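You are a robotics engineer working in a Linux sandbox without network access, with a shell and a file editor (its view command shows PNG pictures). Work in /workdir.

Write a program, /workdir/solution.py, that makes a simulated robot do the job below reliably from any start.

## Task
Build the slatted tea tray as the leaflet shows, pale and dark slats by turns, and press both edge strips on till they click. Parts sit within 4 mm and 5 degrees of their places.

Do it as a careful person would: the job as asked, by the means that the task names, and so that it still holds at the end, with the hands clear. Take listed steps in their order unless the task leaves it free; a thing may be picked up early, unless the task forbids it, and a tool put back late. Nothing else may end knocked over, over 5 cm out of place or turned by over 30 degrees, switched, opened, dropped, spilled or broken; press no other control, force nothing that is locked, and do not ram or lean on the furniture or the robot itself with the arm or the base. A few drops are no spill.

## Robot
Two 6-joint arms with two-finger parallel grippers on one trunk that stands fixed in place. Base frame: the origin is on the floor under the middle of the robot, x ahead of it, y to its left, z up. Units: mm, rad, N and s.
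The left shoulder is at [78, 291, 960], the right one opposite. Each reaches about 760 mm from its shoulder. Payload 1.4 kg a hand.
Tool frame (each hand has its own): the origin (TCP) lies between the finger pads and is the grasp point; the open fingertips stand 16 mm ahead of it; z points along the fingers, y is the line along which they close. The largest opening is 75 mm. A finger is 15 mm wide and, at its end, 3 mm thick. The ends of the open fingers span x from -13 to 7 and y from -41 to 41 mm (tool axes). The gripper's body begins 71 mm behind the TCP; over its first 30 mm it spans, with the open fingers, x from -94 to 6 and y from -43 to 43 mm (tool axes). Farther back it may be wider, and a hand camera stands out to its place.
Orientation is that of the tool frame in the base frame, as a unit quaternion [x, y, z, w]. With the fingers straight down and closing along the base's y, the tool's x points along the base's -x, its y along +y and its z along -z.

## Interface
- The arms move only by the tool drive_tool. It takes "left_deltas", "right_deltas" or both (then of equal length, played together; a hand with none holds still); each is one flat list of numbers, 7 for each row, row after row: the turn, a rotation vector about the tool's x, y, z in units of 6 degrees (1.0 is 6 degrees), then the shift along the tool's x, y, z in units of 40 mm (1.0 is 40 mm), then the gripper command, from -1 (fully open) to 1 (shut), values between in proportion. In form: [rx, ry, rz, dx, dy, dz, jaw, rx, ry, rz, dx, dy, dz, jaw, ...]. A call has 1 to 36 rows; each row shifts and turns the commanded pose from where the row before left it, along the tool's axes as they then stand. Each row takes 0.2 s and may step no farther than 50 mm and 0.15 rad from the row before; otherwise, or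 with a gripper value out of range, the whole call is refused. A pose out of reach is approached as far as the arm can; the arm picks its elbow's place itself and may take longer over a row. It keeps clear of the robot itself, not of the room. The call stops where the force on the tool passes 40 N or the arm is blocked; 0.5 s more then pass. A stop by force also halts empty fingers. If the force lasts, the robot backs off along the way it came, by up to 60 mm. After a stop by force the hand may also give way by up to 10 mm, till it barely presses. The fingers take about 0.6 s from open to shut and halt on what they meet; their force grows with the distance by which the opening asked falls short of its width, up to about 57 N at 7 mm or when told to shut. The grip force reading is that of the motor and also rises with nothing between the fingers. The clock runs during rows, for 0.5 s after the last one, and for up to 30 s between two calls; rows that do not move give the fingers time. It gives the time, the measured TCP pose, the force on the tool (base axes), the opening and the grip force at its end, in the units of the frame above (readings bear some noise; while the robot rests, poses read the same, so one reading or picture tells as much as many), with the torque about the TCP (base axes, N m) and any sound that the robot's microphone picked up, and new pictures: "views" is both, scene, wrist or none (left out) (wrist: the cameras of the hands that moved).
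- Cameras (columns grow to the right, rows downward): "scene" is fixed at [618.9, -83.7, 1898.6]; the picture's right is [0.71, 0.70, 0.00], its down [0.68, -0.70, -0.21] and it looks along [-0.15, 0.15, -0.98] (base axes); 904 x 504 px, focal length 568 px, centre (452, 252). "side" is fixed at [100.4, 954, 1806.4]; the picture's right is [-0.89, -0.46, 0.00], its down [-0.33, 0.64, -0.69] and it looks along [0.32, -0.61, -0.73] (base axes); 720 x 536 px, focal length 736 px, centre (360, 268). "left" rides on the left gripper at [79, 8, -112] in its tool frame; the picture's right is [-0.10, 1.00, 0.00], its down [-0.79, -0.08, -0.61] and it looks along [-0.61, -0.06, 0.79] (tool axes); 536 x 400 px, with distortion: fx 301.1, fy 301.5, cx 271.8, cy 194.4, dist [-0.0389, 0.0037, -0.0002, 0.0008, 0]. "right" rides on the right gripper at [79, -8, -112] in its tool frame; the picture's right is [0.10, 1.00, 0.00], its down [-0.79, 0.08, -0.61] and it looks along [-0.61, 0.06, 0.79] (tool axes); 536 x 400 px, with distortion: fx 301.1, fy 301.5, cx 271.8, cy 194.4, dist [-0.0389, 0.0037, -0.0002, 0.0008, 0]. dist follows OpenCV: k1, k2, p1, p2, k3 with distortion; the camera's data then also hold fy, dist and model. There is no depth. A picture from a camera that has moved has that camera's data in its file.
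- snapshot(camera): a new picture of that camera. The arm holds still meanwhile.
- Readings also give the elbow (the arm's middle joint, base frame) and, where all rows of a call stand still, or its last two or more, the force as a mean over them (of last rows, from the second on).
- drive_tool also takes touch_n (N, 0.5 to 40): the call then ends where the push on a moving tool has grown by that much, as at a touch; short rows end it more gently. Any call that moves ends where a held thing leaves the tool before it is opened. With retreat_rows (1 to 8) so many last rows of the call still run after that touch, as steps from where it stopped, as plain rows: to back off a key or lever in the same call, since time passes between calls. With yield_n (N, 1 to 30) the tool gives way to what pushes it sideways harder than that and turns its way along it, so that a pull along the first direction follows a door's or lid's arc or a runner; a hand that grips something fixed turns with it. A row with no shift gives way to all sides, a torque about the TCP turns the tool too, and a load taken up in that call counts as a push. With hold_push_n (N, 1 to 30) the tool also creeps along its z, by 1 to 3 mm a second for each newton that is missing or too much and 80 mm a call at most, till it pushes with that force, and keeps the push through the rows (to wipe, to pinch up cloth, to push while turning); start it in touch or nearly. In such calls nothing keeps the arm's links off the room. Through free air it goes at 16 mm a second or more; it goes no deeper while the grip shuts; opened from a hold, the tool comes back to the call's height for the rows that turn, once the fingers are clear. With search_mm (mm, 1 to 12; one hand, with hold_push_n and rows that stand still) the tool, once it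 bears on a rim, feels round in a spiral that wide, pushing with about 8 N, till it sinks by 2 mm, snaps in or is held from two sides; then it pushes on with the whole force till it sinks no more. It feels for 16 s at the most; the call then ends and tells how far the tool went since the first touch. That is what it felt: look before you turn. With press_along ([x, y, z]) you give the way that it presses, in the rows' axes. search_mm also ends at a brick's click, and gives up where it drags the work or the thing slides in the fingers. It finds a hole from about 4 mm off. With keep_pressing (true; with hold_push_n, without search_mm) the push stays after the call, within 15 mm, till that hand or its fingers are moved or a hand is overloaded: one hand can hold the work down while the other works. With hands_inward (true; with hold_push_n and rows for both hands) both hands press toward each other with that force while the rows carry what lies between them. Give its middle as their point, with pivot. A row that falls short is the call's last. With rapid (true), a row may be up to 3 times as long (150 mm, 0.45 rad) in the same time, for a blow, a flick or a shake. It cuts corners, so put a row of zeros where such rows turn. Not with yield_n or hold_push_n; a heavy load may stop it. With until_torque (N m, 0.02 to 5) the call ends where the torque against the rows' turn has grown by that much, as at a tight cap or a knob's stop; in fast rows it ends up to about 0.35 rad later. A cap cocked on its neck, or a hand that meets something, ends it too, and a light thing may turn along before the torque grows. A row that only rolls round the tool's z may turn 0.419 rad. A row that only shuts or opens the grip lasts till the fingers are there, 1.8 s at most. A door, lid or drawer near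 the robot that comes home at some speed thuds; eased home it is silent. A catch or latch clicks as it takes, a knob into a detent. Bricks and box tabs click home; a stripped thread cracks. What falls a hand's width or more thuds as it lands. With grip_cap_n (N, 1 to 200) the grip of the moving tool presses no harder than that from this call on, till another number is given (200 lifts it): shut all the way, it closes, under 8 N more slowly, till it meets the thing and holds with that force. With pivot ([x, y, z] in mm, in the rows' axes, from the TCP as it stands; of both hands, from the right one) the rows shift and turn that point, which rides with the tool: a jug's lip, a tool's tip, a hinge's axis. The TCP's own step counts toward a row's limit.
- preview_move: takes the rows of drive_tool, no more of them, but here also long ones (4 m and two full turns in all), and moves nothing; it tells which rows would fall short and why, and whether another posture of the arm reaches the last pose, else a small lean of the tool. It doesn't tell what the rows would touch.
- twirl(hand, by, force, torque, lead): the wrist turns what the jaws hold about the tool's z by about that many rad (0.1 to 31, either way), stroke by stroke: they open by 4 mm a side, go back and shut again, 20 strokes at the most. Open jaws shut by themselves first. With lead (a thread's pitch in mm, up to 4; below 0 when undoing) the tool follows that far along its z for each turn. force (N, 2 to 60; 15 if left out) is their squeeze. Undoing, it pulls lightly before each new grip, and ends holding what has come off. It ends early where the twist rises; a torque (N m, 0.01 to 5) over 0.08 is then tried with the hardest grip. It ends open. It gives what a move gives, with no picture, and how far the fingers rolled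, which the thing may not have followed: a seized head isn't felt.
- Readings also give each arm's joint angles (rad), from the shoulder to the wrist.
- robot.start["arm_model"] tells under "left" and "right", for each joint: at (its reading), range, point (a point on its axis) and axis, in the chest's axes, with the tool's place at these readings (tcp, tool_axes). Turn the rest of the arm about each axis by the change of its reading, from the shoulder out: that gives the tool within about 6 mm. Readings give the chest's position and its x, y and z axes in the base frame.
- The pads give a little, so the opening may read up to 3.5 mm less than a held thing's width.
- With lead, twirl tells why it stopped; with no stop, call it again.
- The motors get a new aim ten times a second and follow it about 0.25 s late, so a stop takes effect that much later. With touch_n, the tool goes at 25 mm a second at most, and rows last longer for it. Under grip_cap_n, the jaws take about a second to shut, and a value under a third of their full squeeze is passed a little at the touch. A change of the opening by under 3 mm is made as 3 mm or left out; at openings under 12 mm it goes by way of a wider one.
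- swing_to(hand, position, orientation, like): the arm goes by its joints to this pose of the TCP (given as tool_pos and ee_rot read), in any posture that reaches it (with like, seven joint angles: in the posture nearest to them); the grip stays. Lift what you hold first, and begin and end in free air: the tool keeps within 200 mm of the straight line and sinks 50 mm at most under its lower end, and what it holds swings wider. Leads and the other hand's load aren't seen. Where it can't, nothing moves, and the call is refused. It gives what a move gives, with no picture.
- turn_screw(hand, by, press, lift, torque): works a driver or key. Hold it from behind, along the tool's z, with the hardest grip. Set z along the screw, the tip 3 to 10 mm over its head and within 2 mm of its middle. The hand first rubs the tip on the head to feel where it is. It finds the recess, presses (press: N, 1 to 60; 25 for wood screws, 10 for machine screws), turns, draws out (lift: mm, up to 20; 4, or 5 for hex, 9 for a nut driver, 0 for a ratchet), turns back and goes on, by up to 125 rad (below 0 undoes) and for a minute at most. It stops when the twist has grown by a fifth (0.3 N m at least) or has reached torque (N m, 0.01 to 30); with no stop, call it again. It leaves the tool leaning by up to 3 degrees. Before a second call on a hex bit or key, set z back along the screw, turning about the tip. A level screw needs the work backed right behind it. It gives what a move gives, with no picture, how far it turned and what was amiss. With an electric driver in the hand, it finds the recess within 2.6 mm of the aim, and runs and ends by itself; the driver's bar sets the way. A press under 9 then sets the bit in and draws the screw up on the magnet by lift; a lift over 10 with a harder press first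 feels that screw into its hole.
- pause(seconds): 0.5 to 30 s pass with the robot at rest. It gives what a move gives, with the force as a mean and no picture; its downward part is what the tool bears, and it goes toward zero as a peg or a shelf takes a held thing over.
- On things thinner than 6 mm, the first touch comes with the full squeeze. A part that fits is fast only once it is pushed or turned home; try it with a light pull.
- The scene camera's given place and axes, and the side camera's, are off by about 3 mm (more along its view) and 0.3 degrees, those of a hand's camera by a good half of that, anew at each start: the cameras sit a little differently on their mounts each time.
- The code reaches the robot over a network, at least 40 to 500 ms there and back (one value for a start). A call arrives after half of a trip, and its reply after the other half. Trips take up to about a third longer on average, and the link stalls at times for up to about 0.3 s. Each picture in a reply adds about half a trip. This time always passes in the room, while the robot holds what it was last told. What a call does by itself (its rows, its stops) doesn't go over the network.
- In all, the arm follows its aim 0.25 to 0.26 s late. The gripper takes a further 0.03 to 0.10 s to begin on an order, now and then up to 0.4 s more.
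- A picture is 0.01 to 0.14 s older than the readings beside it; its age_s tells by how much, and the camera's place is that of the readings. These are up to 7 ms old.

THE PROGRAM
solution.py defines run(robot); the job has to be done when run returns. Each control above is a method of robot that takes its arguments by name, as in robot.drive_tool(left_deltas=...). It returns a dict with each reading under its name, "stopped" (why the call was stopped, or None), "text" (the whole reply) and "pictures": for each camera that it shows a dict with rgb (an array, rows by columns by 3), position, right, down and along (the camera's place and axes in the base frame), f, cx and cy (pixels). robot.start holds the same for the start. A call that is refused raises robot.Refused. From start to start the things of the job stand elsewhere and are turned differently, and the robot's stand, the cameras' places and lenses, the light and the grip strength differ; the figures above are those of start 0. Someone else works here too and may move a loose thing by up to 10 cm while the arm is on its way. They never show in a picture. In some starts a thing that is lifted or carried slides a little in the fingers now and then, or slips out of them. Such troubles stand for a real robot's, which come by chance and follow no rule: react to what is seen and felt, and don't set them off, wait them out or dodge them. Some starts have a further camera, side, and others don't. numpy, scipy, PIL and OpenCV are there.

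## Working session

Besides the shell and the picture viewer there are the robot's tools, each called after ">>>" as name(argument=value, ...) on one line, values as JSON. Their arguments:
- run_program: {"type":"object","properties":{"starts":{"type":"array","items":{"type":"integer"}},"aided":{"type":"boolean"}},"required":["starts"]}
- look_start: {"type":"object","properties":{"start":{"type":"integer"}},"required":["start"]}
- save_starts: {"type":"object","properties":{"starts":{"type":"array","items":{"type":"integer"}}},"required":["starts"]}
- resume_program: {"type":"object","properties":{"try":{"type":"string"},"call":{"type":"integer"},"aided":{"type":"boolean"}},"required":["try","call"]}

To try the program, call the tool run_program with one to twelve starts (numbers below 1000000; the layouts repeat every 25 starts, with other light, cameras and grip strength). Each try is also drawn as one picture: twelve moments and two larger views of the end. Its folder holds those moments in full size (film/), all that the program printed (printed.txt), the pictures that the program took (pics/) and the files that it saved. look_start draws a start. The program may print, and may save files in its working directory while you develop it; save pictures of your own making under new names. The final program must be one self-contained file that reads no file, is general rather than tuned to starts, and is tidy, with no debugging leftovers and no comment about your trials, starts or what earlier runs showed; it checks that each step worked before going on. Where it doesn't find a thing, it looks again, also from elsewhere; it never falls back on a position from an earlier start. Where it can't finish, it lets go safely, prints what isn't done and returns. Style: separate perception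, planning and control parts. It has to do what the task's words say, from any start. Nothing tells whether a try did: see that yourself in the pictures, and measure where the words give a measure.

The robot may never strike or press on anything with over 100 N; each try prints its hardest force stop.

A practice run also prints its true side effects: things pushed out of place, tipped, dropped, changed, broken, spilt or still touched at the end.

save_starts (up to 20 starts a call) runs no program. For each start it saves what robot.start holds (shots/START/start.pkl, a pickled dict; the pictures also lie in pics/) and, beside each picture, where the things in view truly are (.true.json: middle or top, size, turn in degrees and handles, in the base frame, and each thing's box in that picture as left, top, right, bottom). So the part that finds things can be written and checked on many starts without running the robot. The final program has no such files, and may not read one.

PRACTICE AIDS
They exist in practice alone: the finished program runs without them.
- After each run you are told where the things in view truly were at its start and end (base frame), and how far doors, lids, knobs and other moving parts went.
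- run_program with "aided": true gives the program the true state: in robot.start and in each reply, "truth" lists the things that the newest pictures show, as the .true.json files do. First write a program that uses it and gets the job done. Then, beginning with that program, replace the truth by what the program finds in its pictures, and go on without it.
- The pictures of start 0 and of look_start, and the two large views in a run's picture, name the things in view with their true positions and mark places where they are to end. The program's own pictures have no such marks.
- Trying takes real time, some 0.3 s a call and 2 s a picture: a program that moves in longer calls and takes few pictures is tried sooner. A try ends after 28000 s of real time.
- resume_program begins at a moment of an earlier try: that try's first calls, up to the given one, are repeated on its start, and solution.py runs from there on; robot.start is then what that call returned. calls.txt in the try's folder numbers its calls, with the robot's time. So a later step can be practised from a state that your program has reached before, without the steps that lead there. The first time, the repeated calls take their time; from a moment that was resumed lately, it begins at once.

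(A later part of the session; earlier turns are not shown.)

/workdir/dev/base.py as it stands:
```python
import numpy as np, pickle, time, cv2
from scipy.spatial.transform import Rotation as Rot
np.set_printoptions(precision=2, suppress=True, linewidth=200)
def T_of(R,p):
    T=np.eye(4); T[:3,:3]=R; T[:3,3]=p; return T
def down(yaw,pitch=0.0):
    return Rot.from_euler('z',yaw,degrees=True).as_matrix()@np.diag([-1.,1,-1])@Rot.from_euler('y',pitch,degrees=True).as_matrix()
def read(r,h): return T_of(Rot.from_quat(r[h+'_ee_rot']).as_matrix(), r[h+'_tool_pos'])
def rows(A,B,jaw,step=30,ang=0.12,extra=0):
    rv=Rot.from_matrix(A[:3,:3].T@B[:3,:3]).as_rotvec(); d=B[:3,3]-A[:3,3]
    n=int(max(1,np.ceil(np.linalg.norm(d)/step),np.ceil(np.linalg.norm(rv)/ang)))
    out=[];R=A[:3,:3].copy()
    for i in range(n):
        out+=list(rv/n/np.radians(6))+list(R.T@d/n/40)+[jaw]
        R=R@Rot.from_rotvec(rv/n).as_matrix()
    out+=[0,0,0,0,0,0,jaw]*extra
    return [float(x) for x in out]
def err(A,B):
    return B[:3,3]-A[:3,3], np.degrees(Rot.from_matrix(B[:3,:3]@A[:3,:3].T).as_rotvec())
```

```bash
cd /workdir; ls runs/003_start0 runs/003_start0/pics; cut -c1-200 runs/003_start0/printed.txt | head -62; tail -15 runs/003_start0/calls.txt | cut -c1-200; python3 -c "
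import pickle
L=pickle.load(open('runs/003_start0/log.pkl','rb'))
for i in (51,52,53): print(L[i][2]['text'][:1500]); print()
"
```

```text
runs/003_start0:
calls.txt
film
film.png
log.pkl
pics
printed.txt
solution.py

runs/003_start0/pics:
000_left.json
000_left.png
000_right.json
000_right.png
000_scene.json
000_scene.png
000_side.json
000_side.png
001_left.json
001_left.png
001_scene.json
001_scene.png
064_left.json
064_left.png
065_left.json
065_left.png
067_left.json
067_left.png
067_scene.json
067_scene.png
068_left.json
068_left.png
069_left.json
069_left.png
073_left.json
073_left.png
075_left.json
075_left.png
076_left.json
076_left.png
078_left.json
078_left.png
079_left.json
079_left.png
081_left.json
081_left.png
081_scene.json
081_scene.png
left t 2.2 cmd [440. 100. 900.] err [-2.  -0.3  0.5] [-0.23 -0.57 -0.11] F [-4.9, 1.7, -1.7] None
t: 2.2
left_tool_pos: [438.0, 99.7, 900.5]
left_ee_rot: [0.001, 1.0, -0.002, 0.005]
left_wrist_force: [-4.9, 1.7, -1.7]
left_ft_torque: [-0.03, -0.05, 0.02]
left_opening: 74.9
left_gripper_force: 0.0
left_joint angles: [0.443, 0.815, 0.0, 0.995, 1.321, 1.573, 0.442]
left_elbow: [251.9, 209.1, 1141.1]
right_tool_pos: [275.2, -442.7, 1007.4]
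right_ee_rot: [0.002, 1.0, -0.006, 0.001]
right_wrist_force: [0.1, -0.2, -0.4]
right_ft_torque: [-0.01, 0.0, 0.01]
right_opening: 74.9
right_gripper_force: 0.1
right_joint angles: [-0.499, 0.087, 0.0, 1.623, 1.422, 1.581, -0.496]
right_elbow: [98.0, -321.0, 1223.0]
left joints allow a turn about the tool's z of: [2.618, -1.571]
chest position: [-0.0, -0.0, 960.1]
chest axes: [[1.0, 0.0, 0.0], [0.0, 1.0, 0.0], [0.0, 0.0, 1.0]]
dict_keys(['stopped', 'text', 't', 'left_tool_pos', 'left_ee_rot', 'left_wrist_force', 'left_ft_torque', 'left_opening', 'left_gripper_force', 'left_joint angles', 'left_elbow', 'right_tool_pos', 'rig
[{'name': 'tea tray frame', 'centre': [542.0, 103.0, 775.0], 'size': [300.0, 182.0, 70.0], 'yaw': -89.0, 'tilt': 0, 'foot_top_z': [740.0, 810.0]}, {'name': 'drip pan', 'centre': [523.0, 425.0, 751.0],
left t 4.0 cmd [440. 100. 900.] err [-1.9 -0.3  0.5] [-0.23 -0.57 -0.11] F [-4.5, 2.6, -1.2] None
left t 5.4 cmd [440. 100. 900.] err [-1.8 -0.3  0.5] [-0.23 -0.57 -0.11] F [-4.7, 2.6, -0.7] None
left t 6.9 cmd [441. 100. 900.] err [-1.  -0.9  0.9] [-0.11 -0.46 -0.11] F [-4.0, 2.2, -0.4] None
left t 8.2 cmd [442. 100. 900.] err [-1.2 -0.9  1.1] [-0.11 -0.46 -0.11] F [-4.4, 0.5, -0.6] None
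left t 9.6 cmd [443. 100. 900.] err [-1.1 -0.7  1.4] [-0.11 -0.46 -0.11] F [-4.0, 1.6, -1.6] None
left t 11.0 cmd [444. 100. 900.] err [-1.2 -0.8  2.1] [-0.11 -0.46 -0.11] F [-3.9, 1.5, -0.1] None
left t 12.4 cmd [445. 100. 900.] err [-1.2 -0.4  1.7] [-0.11 -0.46 -0.11] F [-4.2, 1.2, -0.8] None
left t 13.7 cmd [446. 100. 900.] err [-1.1 -1.   1.5] [-0.11 -0.46 -0.11] F [-3.8, 1.7, -0.5] None
left t 15.1 cmd [447. 100. 900.] err [-1.1 -0.8  0.9] [-0.11 -0.46 -0.11] F [-3.6, 2.1, -1.6] None
left t 16.4 cmd [448. 100. 900.] err [-1.1 -0.7  1.4] [-0.11 -0.46 -0.11] F [-3.5, 1.6, -0.9] None
left t 17.8 cmd [447. 100. 900.] err [ 0.  -0.9  1.6] [-0.11 -0.57 -0.11] F [-0.2, -0.5, -0.8] None
left t 19.1 cmd [446. 100. 900.] err [-1.8 -0.2 -1.2] [ 0.23  0.11 -0.23] F [-13.4, 5.5, -3.1] None
left t 20.5 cmd [445. 100. 900.] err [ 0.3 -0.5  0.4] [ 0.11 -0.11 -0.23] F [3.2, -1.2, 0.3] None
left t 21.9 cmd [444. 100. 900.] err [ 0.  -0.5 -1.4] [ 0.23  0.23 -0.23] F [3.3, -0.9, 0.7] None
left t 23.2 cmd [443. 100. 900.] err [-0.7  0.3 -2.9] [ 0.34  0.34 -0.23] F [4.1, -1.0, 0.2] None
left t 24.5 cmd [442. 100. 900.] err [ 0.3  0.3 -2.9] [ 0.34  0.34 -0.23] F [3.9, -2.2, 1.2] None
left t 25.9 cmd [441. 100. 900.] err [-0.4  0.8 -2.8] [ 0.34  0.34 -0.23] F [2.9, -1.8, 0.1] None
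left t 27.2 cmd [440. 100. 900.] err [-0.4  0.9 -2.1] [ 0.34  0.34 -0.23] F [4.5, -1.0, 1.4] None
left t 28.5 cmd [440. 101. 900.] err [-1.   0.6 -2.5] [ 0.34  0.34 -0.23] F [3.2, -1.9, 0.2] None
left t 29.9 cmd [440. 102. 900.] err [-0.8  0.1 -2.4] [ 0.34  0.34 -0.11] F [3.5, -2.2, 0.8] None
left t 31.3 cmd [440. 103. 900.] err [-0.8 -0.9 -2.4] [ 0.34  0.34 -0.11] F [3.3, -1.5, 1.0] None
left t 32.7 cmd [440. 104. 900.] err [-0.8 -0.5 -2.5] [0.34 0.34 0.  ] F [2.8, -3.1, 0.2] None
left t 34.1 cmd [440. 105. 900.] err [-0.8 -1.4 -2.5] [0.34 0.34 0.  ] F [2.9, -1.1, 0.6] None
left t 35.5 cmd [440. 106. 900.] err [-1.4 -0.9 -2.8] [0.23 0.46 0.  ] F [3.2, -2.8, 0.6] None
left t 36.8 cmd [440. 107. 900.] err [-1.3 -1.6 -2.7] [0.23 0.46 0.  ] F [2.6, -2.0, 0.8] None
left t 38.2 cmd [440. 108. 900.] err [-0.6 -1.  -2.5] [0.23 0.46 0.  ] F [3.8, -2.6, 0.6] None
left t 39.5 cmd [440. 107. 900.] err [-1.4 -1.4 -2.2] [ 0.34  0.34 -0.11] F [7.9, -3.6, 0.4] None
left t 40.9 cmd [440. 106. 900.] err [-1.4  0.  -2.3] [ 0.34  0.46 -0.11] F [0.4, 0.4, -1.2] None
left t 42.4 cmd [440. 105. 900.] err [-1.2  0.6 -2.4] [ 0.34  0.34 -0.11] F [2.5, -1.3, -0.1] None
left t 43.8 cmd [440. 104. 900.] err [-0.7  0.8 -1.3] [ 0.23  0.11 -0.23] F [1.4, 0.5, -0.2] None
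left t 45.1 cmd [440. 103. 900.] err [ 0.   1.1 -0.1] [ 0.11 -0.11 -0.11] F [-2.9, 1.8, -1.8] None
left t 46.5 cmd [440. 102. 900.] err [0.3 1.7 0.5] [ 0.   -0.23 -0.11] F [-1.5, 1.6, -1.7] None
left t 47.9 cmd [440. 101. 900.] err [0.2 1.5 1.7] [ 0.   -0.34 -0.11] F [-2.3, 1.0, 0.0] None
left t 49.3 cmd [440. 100. 900.] err [0.7 1.2 1. ] [ 0.   -0.23 -0.11] F [-7.6, 5.0, -1.9] None
left t 50.6 cmd [440. 100. 901.] err [0.2 0.9 0.3] [ 0.   -0.23 -0.11] F [-2.5, 1.6, 0.1] None
left t 52.0 cmd [440. 100. 902.] err [-0.1  1.1  0.2] [ 0.11 -0.11 -0.11] F [-2.5, 2.5, -1.1] None
left t 53.3 cmd [440. 100. 903.] err [0.7 1.  1.2] [ 0.   -0.23 -0.11] F [-3.6, 1.2, -0.5] None
left t 54.6 cmd [440. 100. 904.] err [0.3 1.2 0.6] [ 0.   -0.23 -0.11] F [-1.9, 1.8, -1.4] None
left t 56.0 cmd [440. 100. 905.] err [0.9 1.3 1. ] [ 0.   -0.34 -0.11] F [3.3, -1.5, -0.3] None
50 70.0 s drive_tool
51 71.4 s drive_tool
52 73.4 s drive_tool
53 75.0 s drive_tool
54 79.2 s drive_tool
55 81.4 s drive_tool
56 83.2 s drive_tool
57 85.3 s drive_tool
58 89.3 s drive_tool
59 92.1 s drive_tool
60 94.5 s drive_tool
61 97.7 s drive_tool
62 100.0 s drive_tool
63 103.1 s drive_tool
64 105.1 s drive_tool
t: 73.4
left_tool_pos: [537.4, 101.5, 901.9]
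left_ee_rot: [0.0, 0.985, -0.004, 0.173]
left_wrist_force: [-13.6, 5.1, -3.4]
left_ft_torque: [-0.08, -0.02, 0.05]
left_opening: 74.9
left_gripper_force: 0.1
left_joint angles: [0.403, 0.904, 0.0, 0.827, 1.086, 1.696, 0.382]
left_elbow: [268.9, 211.0, 1123.1]
right_tool_pos: [275.1, -442.8, 1007.4]
right_ee_rot: [0.002, 1.0, -0.006, 0.001]
right_wrist_force: [0.4, -0.7, -0.4]
right_ft_torque: [0.02, 0.03, 0.04]
right_opening: 74.9
right_gripper_force: 0.1
right_joint angles: [-0.499, 0.087, 0.0, 1.623, 1.422, 1.581, -0.496]
right_elbow: [98.0, -321.0, 1223.0]
left joints allow a turn about the tool's z of: [2.443, -1.571]
chest position: [-0.0, -0.0, 960.1]
chest axes: [[1.0, 0.0, 0.0], [0.0, 1.0, 0.0], [0.0, 0.0, 1.0]]

t: 75.0
left_tool_pos: [542.6, 100.7, 906.3]
left_ee_rot: [-0.001, 0.99, -0.005, 0.137]
left_wrist_force: [-4.0, 1.5, 0.3]
left_ft_torque: [-0.07, -0.2, 0.06]
left_opening: 74.9
left_gripper_force: 0.1
left_joint angles: [0.391, 1.164, 0.0, 0.3, 1.417, 1.667, 0.38]
left_elbow: [303.0, 200.0, 1064.0]
left hand out of reach, approached as far as the arm can: row 2 (row 2: the arm can't take that pose from this posture; short by 0.0 mm and 0.105 rad)
right_tool_pos: [275.2, -442.7, 1007.4]
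right_ee_rot: [0.002, 1.0, -0.006, 0.001]
right_wrist_force: [0.1, 1.0, -0.4]
right_ft_torque: [-0.02, 0.02, 0.01]
right_opening: 74.9
right_gripper_force: 0.1
right_joint angles: [-0.499, 0.087, 0.0, 1.623, 1.422, 1.581, -0.496]
right_elbow: [98.0, -321.0, 1223.0]
left joints allow a turn about the tool's z of: [0.0, -1.571]
chest position: [-0.0, -0.0, 960.1]
chest axes: [[1.0, 0.0, 0.0], [0.0, 1.0, 0.0], [0.0, 0.0, 1.0]]

t: 79.2
left_tool_pos: [539.8, 104.4, 896.7]
left_ee_rot: [0.676, 0.677, 0.208, 0.204]
left_wrist_force: [5.5, -2.9, -0.3]
left_ft_torque: [-0.05, -0.05, -0.01]
left_opening: 74.9
left_gripper_force: 0.1
left_joint angles: [0.557, 0.641, 0.0, 1.464, 0.522, 1.874, -1.093]
left_elbow: [210.9, 206.2, 1172.1]
right_tool_pos: [275.1, -442.8, 1007.4]
right_ee_rot: [0.002, 1.0, -0.006, 0.001]
right_wrist_force: [0.8, -0.1, -0.5]
right_ft_torque: [-0.01, 0.02, 0.02]
right_opening: 74.9
right_gripper_force: 0.1
right_joint angles: [-0.499, 0.087, 0.0, 1.623, 1.422, 1.581, -0.496]
right_elbow: [98.0, -321.0, 1223.0]
left joints allow a turn about the tool's z of: [0.873, -3.316]
chest position: [-0.0, -0.0, 960.1]
chest axes: [[1.0, 0.0, 0.0], [0.0, 1.0, 0.0], [0.0, 0.0, 1.0]]
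```

```bash
cd /workdir; cat > dev/mont.py <<'EOF'
import sys,cv2,numpy as np
out=sys.argv[1]; cols=int(sys.argv[2]); sc=float(sys.argv[3])
ims=[cv2.imread(f) for f in sys.argv[4:]]
h=max(i.shape[0] for i in ims); w=max(i.shape[1] for i in ims)
T=[]
for f,i in zip(sys.argv[4:],ims):
    c=np.zeros((h,w,3),np.uint8); c[:i.shape[0],:i.shape[1]]=i
    c=cv2.resize(c,None,fx=sc,fy=sc,interpolation=cv2.INTER_CUBIC if sc>1 else cv2.INTER_AREA)
    cv2.putText(c,f.split('/')[-1][:-4],(5,c.shape[0]-8),0,0.5,(0,255,255),1); T.append(c)
while len(T)%cols: T.append(np.zeros_like(T[0]))
cv2.imwrite(out,np.vstack([np.hstack(T[i:i+cols]) for i in range(0,len(T),cols)]))
EOF
P=runs/003_start0/pics; python3 dev/mont.py a.png 3 1.2 $P/001_left.png $P/064_left.png $P/067_left.png $P/068_left.png $P/073_left.png $P/081_left.png
```

```text
(no output)
```

View /workdir/a.png

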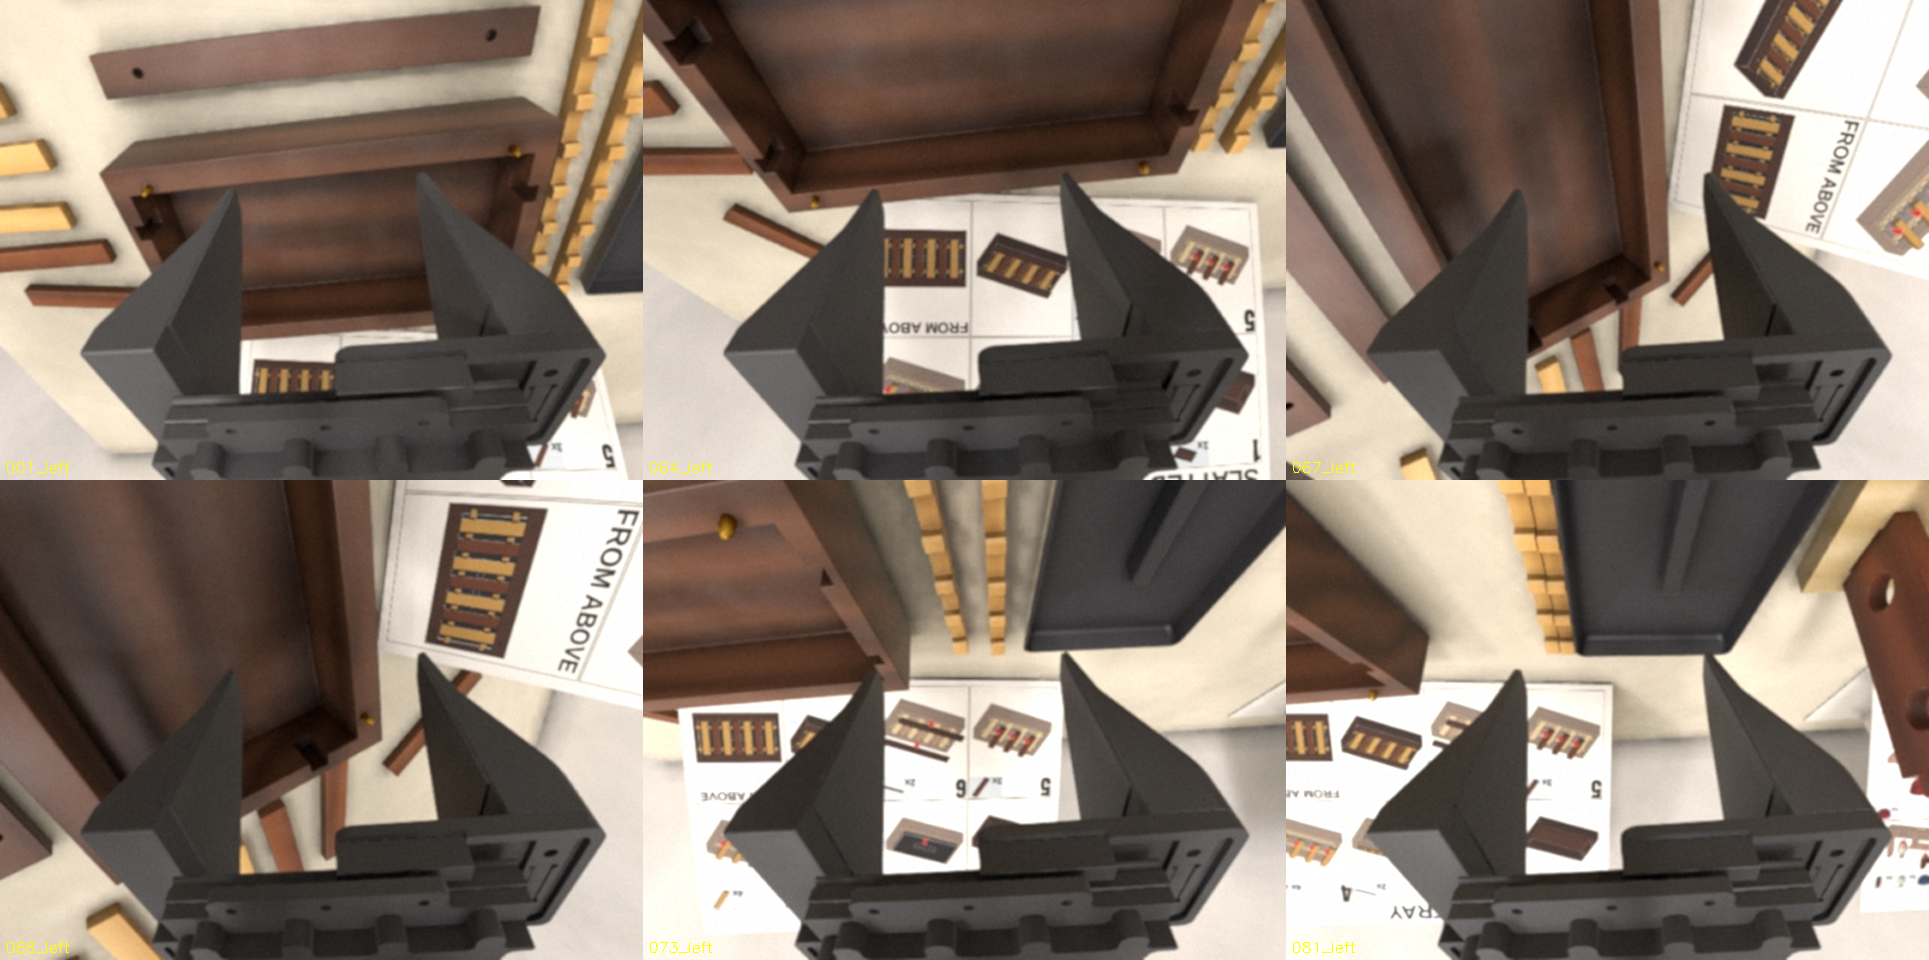

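```bash
cd /workdir; cat > dev/kin0.py <<'EOF'
import sys; sys.path.insert(0,'/workdir/dev')
from base import *
class Kin:
    def __init__(s,m,chest):
        k=[0,1,3,4,5,6]
        s.at=np.array(m['at'])[k]; s.rng=np.array(m['range'])[k]; s.pt=np.array(m['point'])[k]+chest
        s.ax=np.array(m['axis'])[k]; s.ax/=np.linalg.norm(s.ax,axis=1)[:,None]
        u,_,v=np.linalg.svd(np.array(m['tool_axes']).T)
        s.T0=T_of(u@v,np.array(m['tcp'])+chest)
    def fk(s,q,jac=False):
        T=np.eye(4); A=[];P=[]
        for i in range(6):
            A.append(T[:3,:3]@s.ax[i]); P.append(T[:3,:3]@s.pt[i]+T[:3,3])
            R=cv2.Rodrigues(s.ax[i]*(q[i]-s.at[i]))[0]
            T=T@T_of(R,s.pt[i]-R@s.pt[i])
        T=T@s.T0
        if not jac: return T
        A=np.array(A);P=np.array(P)
        return T,np.vstack([np.cross(A,T[:3,3]-P).T,A.T]),P
    def ik(s,T,q=None):
        q=s.at.copy() if q is None else q.copy()
        for it in range(60):
            F,J,_=s.fk(q,True)
            e=np.r_[T[:3,3]-F[:3,3],200*cv2.Rodrigues(T[:3,:3]@F[:3,:3].T)[0].ravel()]
            if np.linalg.norm(e)<0.1: return q
            J=J.copy(); J[3:]*=200
            d=np.linalg.solve(J.T@J+25*np.eye(6),J.T@e)
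            d*=min(1,0.4/np.abs(d).max())
            q=np.clip(q+d,s.rng[:,0],s.rng[:,1])
        return None
if __name__=='__main__':
    d=pickle.load(open('shots/0/start.pkl','rb'))
    K={h:Kin(d['arm_model'][h],np.array(d['chest position'])) for h in ('left','right')}
    L=pickle.load(open('runs/003_start0/log.pkl','rb'))
    for h,T,r in L[48:]:
        q=np.array(r[h+'_joint angles'])[[0,1,3,4,5,6]]
        print(q,*err(K[h].fk(q),read(r,h)))
    for h in K:
        k=K[h]; T,J,P=k.fk(np.array([0,0,np.pi/2,np.pi/2,np.pi/2,0]),True); print(T,P,J[3:].T)
    k=K['left']
    def mx(y,z,yaw,p):
        best=0;q=None
        for x in range(380,820,10):
            q2=k.ik(T_of(down(yaw,-p),[x,y,z]),q)
            if q2 is not None and q2[2]>0.35 and abs(q2[3])<1.48 and abs(q2[5])<2.0: best=x;q=q2
        return best
    for yaw in (0,-30,-60,-90):
      for z in (755,810,860):
        print('yaw',yaw,'z',z)
        for y in (300,150,50,-50,-150):
            print('  y',y,[mx(y,z,yaw,p) for p in (0,10,20,30,40,50)])
EOF
python3 dev/kin0.py
```

```text
[0.44 0.84 0.95 1.36 1.57 0.44] [ 0.3  -0.22  0.2 ] [-0.01 -0.09 -0.11]
[0.44 0.84 0.95 1.35 1.57 0.44] [-0.34  0.19  0.19] [ 0.02  0.08 -0.11]
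[0.44 0.84 0.95 1.35 1.57 0.44] [ 0.05 -0.1  -0.03] [-0.01  0.02 -0.11]
[0.4  0.9  0.83 1.09 1.7  0.38] [ 0.03  0.2  -0.15] [ 0.07 -0.05  0.05]
[0.39 1.16 0.3  1.42 1.67 0.38] [-0.12  0.05 -0.56] [-0.05  0.12  0.02]
[ 0.56  0.64  1.46  0.52  1.87 -1.09] [0.59 0.53 0.54] [ 0.03 -0.06  0.04]
[ 0.63  0.92  1.12  0.59  1.91 -1.03] [ 0.18  0.66 -0.16] [ 0.08 -0.02  0.11]
[ 0.62  1.3   0.34  0.97  1.9  -1.04] [ 0.45  0.54 -0.72] [-0.   -0.01  0.02]
[ 0.56  0.64  1.5   0.52  1.88 -1.09] [ 0.    0.59 -0.47] [0.02 0.1  0.16]
[0.44 0.62 1.41 0.57 1.81 0.36] [-0.09  0.07 -0.07] [ 0.04 -0.02  0.02]
[-0.03  0.36  1.89  0.3   1.55 -0.02] [0.27 0.33 0.34] [-0.04 -0.04 -0.01]
[-0.04  0.62  2.04 -0.14  1.55 -0.03] [-0.61  0.25 -0.34] [0.01 0.12 0.06]
[ 0.05  0.6   2.1  -0.35  1.62 -0.97] [0.68 0.32 0.67] [-0.04 -0.19  0.13]
[-0.22  0.59  1.85  0.1   1.45 -1.23] [ 0.15 -0.19  0.4 ] [-0.02 -0.06 -0.04]
[-0.29  0.65  1.68  0.22  1.41 -0.26] [-0.39 -0.21 -0.66] [ 0.02  0.08 -0.06]
[-0.32  0.45  1.78  0.35  1.4  -0.27] [ 0.12  0.14 -0.17] [ 0.03 -0.   -0.01]
[[  -1.      0.     -0.    280.99]
 [   0.      1.     -0.    299.93]
 [   0.     -0.     -1.   1043.82]
 [   0.      0.      0.      1.  ]] [[  60.    300.    919.2 ]
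 [  80.04  299.94  960.1 ]
 [  80.04  300.01 1224.07]
 [ 325.02  299.95 1284.12]
 [ 364.47  300.01 1210.06]
 [ 324.97  299.98 1174.82]] [[ 0.  0. -1.]
 [ 0.  1.  0.]
 [ 0.  1. -0.]
 [ 0.  1. -0.]
 [ 1. -0. -0.]
 [ 0.  0.  1.]]
[[  -1.     -0.     -0.    281.01]
 [  -0.      1.     -0.   -300.08]
 [   0.     -0.     -1.   1043.78]
 [   0.      0.      0.      1.  ]] [[  60.   -300.    919.2 ]
 [  80.   -299.92  960.1 ]
 [  80.03 -299.96 1224.12]
 [ 325.04 -299.99 1284.11]
 [ 364.48 -300.06 1210.1 ]
 [ 324.97 -300.01 1174.8 ]] [[ 0.  0.  1.]
 [ 0.  1.  0.]
 [ 0.  1.  0.]
 [ 0.  1. -0.]
 [-1.  0.  0.]
 [-0.  0. -1.]]
yaw 0 z 755
  y 300 [550, 590, 630, 670, 710, 750]
  y 150 [520, 570, 610, 650, 690, 730]
  y 50 [480, 530, 570, 610, 650, 690]
  y -50 [410, 460, 500, 540, 590, 620]
  y -150 [0, 0, 390, 430, 480, 520]
yaw 0 z 810
  y 300 [540, 580, 620, 670, 710, 740]
  y 150 [520, 560, 600, 640, 690, 720]
  y 50 [480, 520, 560, 600, 650, 690]
  y -50 [410, 450, 490, 540, 580, 620]
  y -150 [0, 0, 0, 420, 470, 520]
yaw 0 z 860
  y 300 [520, 570, 610, 660, 700, 740]
  y 150 [500, 550, 590, 630, 680, 720]
  y 50 [460, 500, 550, 590, 640, 680]
  y -50 [390, 430, 480, 520, 570, 610]
  y -150 [0, 0, 0, 400, 450, 500]
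yaw -30 z 755
  y 300 [550, 590, 620, 660, 690, 730]
  y 150 [520, 570, 610, 650, 690, 720]
  y 50 [480, 530, 570, 620, 660, 700]
  y -50 [400, 460, 510, 560, 610, 650]
  y -150 [0, 0, 410, 470, 530, 580]
yaw -30 z 810
  y 300 [540, 580, 620, 650, 690, 720]
  y 150 [520, 560, 600, 640, 680, 720]
  y 50 [470, 520, 570, 610, 660, 700]
  y -50 [390, 450, 500, 560, 610, 650]
  y -150 [0, 0, 400, 460, 520, 570]
yaw -30 z 860
  y 300 [530, 570, 610, 640, 680, 720]
  y 150 [500, 550, 590, 630, 680, 710]
  y 50 [450, 500, 550, 600, 650, 690]
  y -50 [0, 430, 490, 540, 600, 640]
  y -150 [0, 0, 380, 450, 510, 570]
yaw -60 z 755
  y 300 [570, 590, 610, 630, 650, 660]
  y 150 [530, 570, 600, 630, 650, 680]
  y 50 [480, 530, 570, 600, 640, 660]
  y -50 [400, 460, 510, 550, 590, 630]
  y -150 [0, 0, 410, 470, 530, 570]
yaw -60 z 810
  y 300 [560, 580, 600, 620, 640, 660]
  y 150 [530, 560, 590, 620, 650, 680]
  y 50 [470, 520, 560, 600, 630, 660]
  y -50 [390, 450, 500, 550, 590, 630]
  y -150 [0, 0, 400, 470, 520, 570]
yaw -60 z 860
  y 300 [540, 570, 590, 610, 630, 650]
  y 150 [510, 550, 580, 610, 640, 670]
  y 50 [460, 500, 540, 580, 620, 660]
  y -50 [0, 430, 480, 530, 580, 620]
  y -150 [0, 0, 380, 450, 510, 560]
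yaw -90 z 755
  y 300 [590, 590, 590, 580, 580, 560]
  y 150 [550, 570, 580, 590, 590, 600]
  y 50 [500, 530, 550, 570, 580, 590]
  y -50 [420, 460, 490, 520, 550, 570]
  y -150 [0, 0, 400, 450, 480, 520]
yaw -90 z 810
  y 300 [580, 580, 580, 580, 570, 550]
  y 150 [550, 560, 570, 580, 590, 590]
  y 50 [490, 520, 540, 560, 570, 590]
  y -50 [410, 450, 480, 510, 540, 560]
  y -150 [0, 0, 390, 440, 480, 510]
yaw -90 z 860
  y 300 [570, 570, 560, 560, 550, 520]
  y 150 [530, 550, 560, 570, 580, 580]
  y 50 [470, 500, 530, 550, 560, 580]
  y -50 [380, 430, 470, 500, 530, 550]
  y -150 [0, 0, 0, 420, 470, 500]
```

```bash
cd /workdir; python3 -c "
import cv2,numpy as np
for s in range(25):
    o=[]
    for c in ('left','right','scene'):
        g=cv2.imread(f'shots/{s}/pics/000_{c}.png',0).astype(np.float32)
        a=np.hypot(cv2.Sobel(g,-1,1,0),cv2.Sobel(g,-1,0,1)); gb=cv2.GaussianBlur(g,(0,0),1.5); b=np.hypot(cv2.Sobel(gb,-1,1,0),cv2.Sobel(gb,-1,0,1))
        m=b>np.percentile(b,99); n=g-cv2.medianBlur(g,3)
        o.append('%s sharp %.2f noise %.1f mean %d'%(c,a[m].mean()/b[m].mean(),np.abs(n).mean(),g.mean()))
    print(s,' | '.join(o))
"; python3 dev/mont.py a.png 4 0.9 shots/{1,4,6,7,9,12,14,20}/pics/000_left.png shots/{7,9,14,20}/pics/000_right.png
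```

```text
0 left sharp 1.44 noise 0.7 mean 134 | right sharp 1.69 noise 0.7 mean 101 | scene sharp 2.10 noise 3.1 mean 112
1 left sharp 1.52 noise 0.4 mean 106 | right sharp 1.73 noise 1.4 mean 112 | scene sharp 1.74 noise 1.1 mean 123
2 left sharp 1.77 noise 1.1 mean 123 | right sharp 1.67 noise 1.3 mean 107 | scene sharp 1.89 noise 2.4 mean 117
3 left sharp 1.60 noise 0.6 mean 133 | right sharp 1.67 noise 0.7 mean 113 | scene sharp 1.89 noise 1.9 mean 127
4 left sharp 1.75 noise 0.9 mean 114 | right sharp 1.58 noise 0.6 mean 106 | scene sharp 1.94 noise 1.9 mean 73
5 left sharp 1.88 noise 0.9 mean 113 | right sharp 1.75 noise 0.9 mean 114 | scene sharp 1.98 noise 2.5 mean 122
6 left sharp 1.44 noise 0.7 mean 104 | right sharp 1.69 noise 1.3 mean 101 | scene sharp 1.69 noise 0.9 mean 113
7 left sharp 1.55 noise 0.5 mean 108 | right sharp 1.48 noise 0.4 mean 120 | scene sharp 1.87 noise 1.3 mean 111
8 left sharp 1.61 noise 0.5 mean 103 | right sharp 1.63 noise 0.9 mean 89 | scene sharp 1.77 noise 1.9 mean 113
9 left sharp 1.84 noise 0.9 mean 130 | right sharp 1.55 noise 0.5 mean 123 | scene sharp 1.94 noise 2.2 mean 124
10 left sharp 1.56 noise 0.6 mean 91 | right sharp 1.71 noise 0.8 mean 112 | scene sharp 1.91 noise 1.8 mean 121
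11 left sharp 1.55 noise 0.9 mean 120 | right sharp 1.69 noise 1.0 mean 104 | scene sharp 1.85 noise 1.3 mean 120
12 left sharp 1.87 noise 1.1 mean 110 | right sharp 1.79 noise 1.1 mean 113 | scene sharp 1.80 noise 1.7 mean 111
13 left sharp 1.55 noise 0.9 mean 104 | right sharp 1.60 noise 1.3 mean 113 | scene sharp 1.89 noise 2.1 mean 108
14 left sharp 1.98 noise 1.4 mean 111 | right sharp 1.49 noise 0.5 mean 107 | scene sharp 1.77 noise 1.2 mean 132
15 left sharp 1.73 noise 1.0 mean 105 | right sharp 1.62 noise 1.3 mean 101 | scene sharp 1.74 noise 1.6 mean 112
16 left sharp 1.69 noise 0.8 mean 105 | right sharp 1.58 noise 0.8 mean 84 | scene sharp 1.72 noise 1.0 mean 100
17 left sharp 1.74 noise 0.7 mean 116 | right sharp 1.86 noise 1.0 mean 114 | scene sharp 1.81 noise 2.0 mean 122
18 left sharp 1.41 noise 1.3 mean 88 | right sharp 1.69 noise 0.9 mean 101 | scene sharp 2.09 noise 1.9 mean 111
19 left sharp 1.74 noise 1.2 mean 118 | right sharp 1.76 noise 1.2 mean 99 | scene sharp 1.70 noise 1.3 mean 74
20 left sharp 1.42 noise 0.3 mean 114 | right sharp 1.67 noise 0.8 mean 102 | scene sharp 1.92 noise 1.8 mean 126
21 left sharp 1.78 noise 1.0 mean 108 | right sharp 1.59 noise 0.7 mean 104 | scene sharp 1.92 noise 1.9 mean 124
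22 left sharp 1.59 noise 1.2 mean 88 | right sharp 1.83 noise 1.2 mean 120 | scene sharp 1.89 noise 1.7 mean 122
23 left sharp 1.82 noise 0.8 mean 109 | right sharp 1.84 noise 0.9 mean 86 | scene sharp 1.73 noise 1.4 mean 124
24 left sharp 1.62 noise 1.1 mean 120 | right sharp 1.74 noise 1.2 mean 106 | scene sharp 2.11 noise 2.1 mean 110
```

View /workdir/a.png

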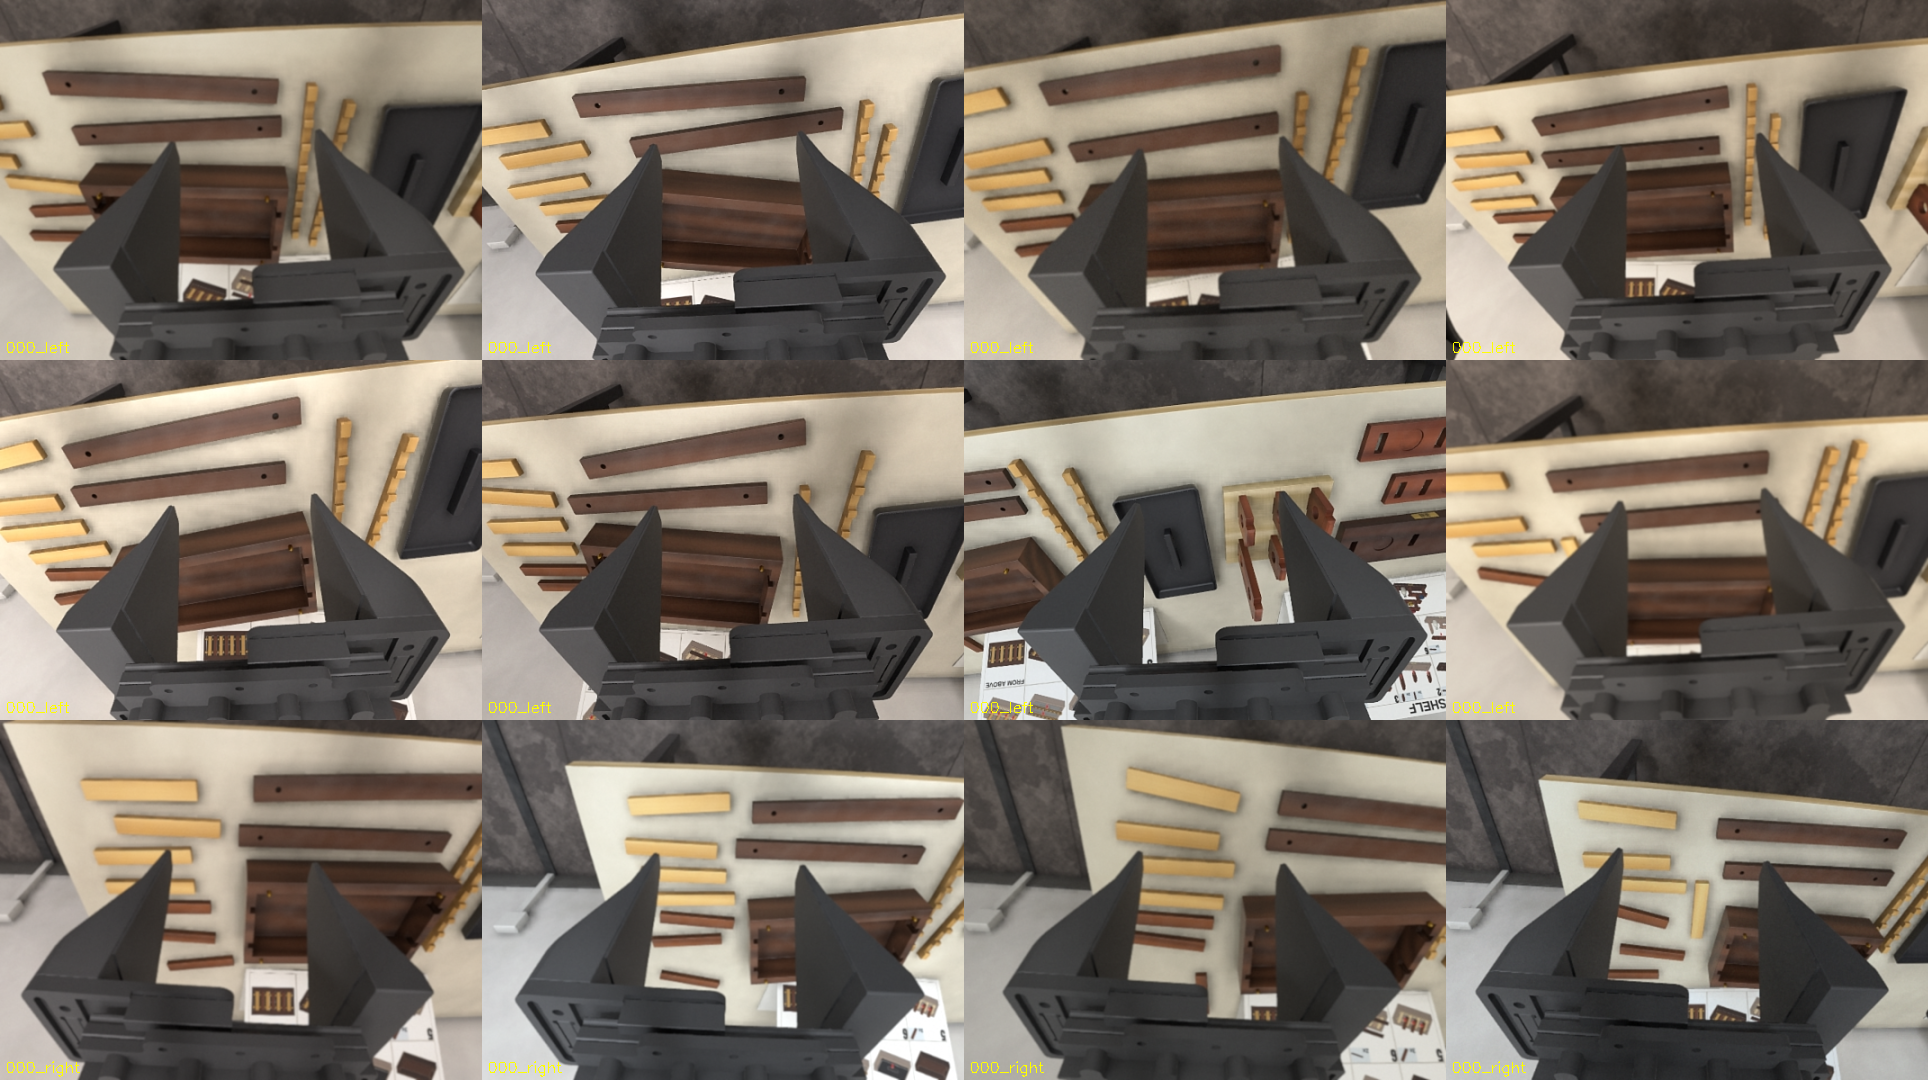

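```bash
cd /workdir; cat dev/base.py > dev/explore_head.py; sed -n '/^class Kin/,/^if __name__/p' dev/kin0.py | head -n -1 >> dev/explore_head.py; cat >> dev/explore_head.py <<'EOF'
P=lambda x,y,z,yaw,pitch=0,roll=0:T_of(down(yaw,-pitch)@Rot.from_euler('x',roll,degrees=True).as_matrix(),[x,y,z])
class X:
    def __init__(s,robot):
        s.robot=robot; r=robot.start; s.r=r; s.log=[('start',None,r)]
        s.K={h:Kin(r['arm_model'][h],np.array(r['chest position'])) for h in ('left','right')}
        s.cmd={h:read(r,h) for h in s.K}; s.jaw={h:-1 for h in s.K}
    def go(s,h,T,jaw=None,views='none',extra=1,step=30,quiet=False,**k):
        if jaw is not None: s.jaw[h]=jaw
        q=np.array(s.r[h+'_joint angles'])[[0,1,3,4,5,6]]
        A=s.cmd[h]; rv=Rot.from_matrix(A[:3,:3].T@T[:3,:3]).as_rotvec()
        for u in np.linspace(0,1,9)[1:]:
            q=s.K[h].ik(T_of(A[:3,:3]@Rot.from_rotvec(rv*u).as_matrix(),A[:3,3]*(1-u)+T[:3,3]*u),q)
            if q is None or q[2]<0.3 or abs(q[3])>1.51 or abs(q[5])>2.03:
                print('SKIP',h,T[:3,3],u,q); return None
        r=s.robot.drive_tool(**{h+'_deltas':rows(A,T,s.jaw[h],step=step,extra=extra)},views=views,**k)
        s.cmd[h]=T; s.r=r
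        e=err(T,read(r,h))
        if not quiet: print(len(s.log),h,'t',r['t'],'cmd',T[:3,3],'err',*e,'F',r[h+'_wrist_force'],r[h+'_opening'],r[h+'_gripper_force'],r['stopped'])
        if 'out of reach' in r['text'] or r['stopped']:
            print([l for l in r['text'].split('\n') if not l.startswith(('left_','right_','chest'))]); s.cmd[h]=read(r,h)
        s.log.append((h,T,r)); return r
    def snap(s,c):
        r=s.robot.snapshot(camera=c); s.log.append(('snap',c,r)); return r
    def save(s): pickle.dump(s.log,open('log.pkl','wb'))
EOF
cp dev/explore_head.py solution.py; cat >> solution.py <<'EOF'
def run(robot):
    x=X(robot); w=dict(views='wrist')
    x.go('left',P(330,300,960,0),views='both')
    r=x.snap('side'); print(r.keys(), r['text'])
    R='right'
    x.go(R,P(330,-250,950,0),**w)
    for a in [(400,-200,900,0,0),(450,-150,880,60,0),(480,-150,870,90,0),(520,-80,860,90,20),(480,-20,860,45,20),(450,0,860,0,25),(500,-90,850,0,15),(380,-100,800,0,0),(340,-200,800,90,0),(400,-300,850,90,0),(550,-330,830,45,10),(330,-400,950,0,0)]:
        x.go(R,P(*a),**w)
    L='left'
    for a in [(400,150,900,0,0),(480,130,850,0,0),(530,140,835,-90,10),(560,160,830,-90,20),(500,60,850,-90,15),(480,60,850,-45,10),(500,20,860,0,20),(430,150,850,-90,0),(360,150,800,-90,0),(400,200,800,0,0),(400,250,800,0,0),(450,280,795,0,0),(480,340,810,-90,0),(520,300,800,-90,0),(520,420,830,-90,0),(480,400,830,0,0),(520,400,800,0,0),(480,400,860,-45,0),(400,300,900,0,0)]:
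        x.go(L,P(*a),**w)
    for j in (-0.5,0,0.2,0.36,0.68,1): x.go(L,P(400,300,900,0),jaw=j,extra=4,**w)
    x.go(L,P(380,60,900,0),jaw=0.36,extra=4)
    x.go(R,P(380,-200,930,90,20))
    x.go(R,P(380,-90,930,90,30),views='both')
    x.snap('side')
    x.go(R,P(380,-200,930,90,20))
    x.go(L,P(380,60,900,-90))
    x.go(R,P(380,-130,930,90,30),views='both')
    x.snap('side')
    x.save()
EOF
```

```text
(no output)
```

>>> run_program(starts=[12], aided=true)

```text
start 12: the program ran to its end; ended at 101 s after 48 calls; force stops 0; side effects: none; picture: runs/004_start12/film.png
truly, at the start (base frame, mm): tea tray frame middle [566.0, 27.0, 775.0], turned -97.0 degrees; drip pan middle [570.0, 399.0, 751.0], turned 6.0 degrees; notched bearer middle [502.0, 282.0, 750.0], turned -4.0 degrees; notched bearer middle [548.0, 222.0, 750.0], turned 2.0 degrees; pale slat middle [354.0, -260.0, 746.0], turned -90.0 degrees; dark slat middle [563.0, -234.0, 746.0], turned -91.0 degrees; pale slat middle [402.0, -227.0, 746.0], turned -97.0 degrees; dark slat middle [607.0, -221.0, 746.0], turned -90.0 degrees; pale slat middle [457.0, -234.0, 746.0], turned -90.0 degrees; dark slat middle [691.0, -222.0, 746.0], turned -67.0 degrees; pale slat middle [510.0, -238.0, 746.0], turned -91.0 degrees; edge strip middle [346.0, 62.0, 746.0], turned -84.0 degrees; edge strip middle [417.0, 16.0, 746.0], turned -89.0 degrees
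truly, at the end (base frame, mm): tea tray frame middle [566.0, 27.0, 775.0], turned -97.0 degrees; drip pan middle [570.0, 399.0, 751.0], turned 6.0 degrees; notched bearer middle [502.0, 282.0, 750.0], turned -4.0 degrees; notched bearer middle [548.0, 222.0, 750.0], turned 2.0 degrees; pale slat middle [354.0, -260.0, 746.0], turned -90.0 degrees; dark slat middle [563.0, -234.0, 746.0], turned -91.0 degrees; pale slat middle [402.0, -227.0, 746.0], turned -97.0 degrees; dark slat middle [607.0, -221.0, 746.0], turned -90.0 degrees; pale slat middle [457.0, -234.0, 746.0], turned -90.0 degrees; dark slat middle [691.0, -222.0, 746.0], turned -67.0 degrees; pale slat middle [510.0, -238.0, 746.0], turned -91.0 degrees; edge strip middle [358.0, 12.0, 746.0], turned -84.0 degrees; edge strip middle [417.0, 16.0, 746.0], turned -89.0 degrees
 150. 800.] err [ 0.6  0.4 -0.8] [ 0.24  0.24 -0.08] F [3.3, -0.7, 0.6] 75.0 0.0 None
25 left t 54.7 cmd [400. 200. 800.] err [ 0.9 -0.4  1.4] [ 0.23 -0.34 -0.34] F [-2.1, 0.3, 1.0] 75.0 0.0 None
26 left t 56.0 cmd [400. 250. 800.] err [ 0.3 -1.1 -1. ] [0.46 0.34 0.23] F [2.5, -1.4, -0.4] 75.0 0.1 None
27 left t 57.2 cmd [450. 280. 795.] err [-1.  -0.8  1.9] [ 0.34 -0.23  0.23] F [-3.4, -0.6, 1.0] 75.0 0.2 None
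28 left t 60.9 cmd [480. 340. 810.] err [ 0.5 -1.3 -1. ] [0.24 0.4  0.4 ] F [2.0, -0.6, -1.2] 75.0 0.1 None
29 left t 62.2 cmd [520. 300. 800.] err [-0.3 -0.2  3.2] [ 0.08 -0.08  0.08] F [-1.2, 0.4, -0.5] 75.0 0.0 None
30 left t 64.0 cmd [520. 420. 830.] err [ 0.2 -0.5 -0.3] [ 0.24 -0.08  0.4 ] F [-2.0, -1.0, -0.3] 75.0 0.1 None
31 left t 67.7 cmd [480. 400. 830.] err [-0.5 -0.7 -0.5] [ 0.11  0.34 -0.23] F [3.3, 0.9, -0.1] 75.0 0.1 None
32 left t 69.0 cmd [520. 400. 800.] err [-0.8  2.5  3.8] [ 0.23 -0.23  0.11] F [-5.4, -0.6, -0.4] 75.0 0.0 None
33 left t 71.2 cmd [480. 400. 860.] err [-0.1  1.4 -1.1] [0.03 0.36 0.33] F [-0.6, 0.0, -1.0] 75.0 0.0 None
34 left t 73.5 cmd [400. 300. 900.] err [ 1.8  1.2 -0.5] [0.   0.23 0.  ] F [2.3, 0.1, -0.3] 75.0 0.1 None
35 left t 75.4 cmd [400. 300. 900.] err [ 0.2  0.4 -0.4] [ 0.    0.23 -0.11] F [-1.9, 0.1, -0.1] 56.1 0.0 None
36 left t 77.3 cmd [400. 300. 900.] err [0.6 0.6 0.8] [ 0.    0.11 -0.11] F [-1.6, 0.5, -0.7] 38.1 0.0 None
37 left t 79.2 cmd [400. 300. 900.] err [0.6 0.7 0.8] [ 0.    0.11 -0.11] F [-0.2, -0.4, 0.0] 30.0 0.0 None
38 left t 81.0 cmd [400. 300. 900.] err [0.6 0.7 0.8] [0.   0.11 0.  ] F [0.6, 0.2, 0.5] 24.0 0.1 None
39 left t 82.9 cmd [400. 300. 900.] err [0.6 0.7 0.8] [0.   0.11 0.  ] F [0.2, 0.1, 0.1] 12.0 0.1 None
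40 left t 84.8 cmd [400. 300. 900.] err [0.6 0.7 0.8] [0.   0.11 0.  ] F [-0.8, 0.1, -1.4] 0.0 39.4 None
41 left t 88.0 cmd [380.  60. 900.] err [-0.2 -0.3  1.8] [-0.34  0.11 -0.23] F [-1.6, 1.9, -0.1] 24.0 0.1 None
42 right t 91.7 cmd [ 380. -200.  930.] err [-1.9 -1.7  0.4] [-0.21  0.12 -0.23] F [-0.8, -2.2, -1.0] 75.0 0.1 None
43 right t 93.3 cmd [380. -90. 930.] err [-1.3 -2.5 -0.1] [-0.34 -0.18  0.04] F [-2.3, -1.7, -0.6] 75.0 0.1 None
45 right t 95.2 cmd [ 380. -200.  930.] err [ 0.8  2.2 -0.4] [ 0.36 -0.16 -0.03] F [2.1, -0.1, -0.4] 75.0 0.0 None
46 left t 98.8 cmd [380.  60. 900.] err [ 1.   0.3 -1.3] [0.32 0.16 0.65] F [1.8, -2.5, 0.0] 24.0 0.1 None
47 right t 100.2 cmd [ 380. -130.  930.] err [-0.4 -2.2  1. ] [-0.41 -0.1   0.06] F [-1.1, -1.4, -0.4] 75.0 0.1 None
```

```bash
cd /workdir; P=runs/004_start12/pics; ls $P/*.png | xargs -n1 basename | tr '\n' ' '; grep SKIP runs/004_start12/printed.txt; L=($(ls $P/*_left.png)); python3 dev/mont.py a.png 4 0.9 ${L[@]:2:16}
```

```text
000_left.png 000_right.png 000_scene.png 000_side.png 001_left.png 001_scene.png 002_side.png 003_right.png 004_right.png 005_right.png 007_right.png 008_right.png 009_right.png 011_right.png 012_right.png 013_right.png 015_right.png 016_right.png 018_right.png 019_right.png 020_left.png 022_left.png 023_left.png 025_left.png 026_left.png 027_left.png 029_left.png 030_left.png 032_left.png 033_left.png 035_left.png 036_left.png 037_left.png 039_left.png 040_left.png 041_left.png 043_left.png 044_left.png 045_left.png 047_left.png 048_left.png 049_left.png 051_left.png 052_left.png 053_left.png 058_right.png 058_scene.png 059_side.png 063_right.png 063_scene.png 064_side.png 
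```

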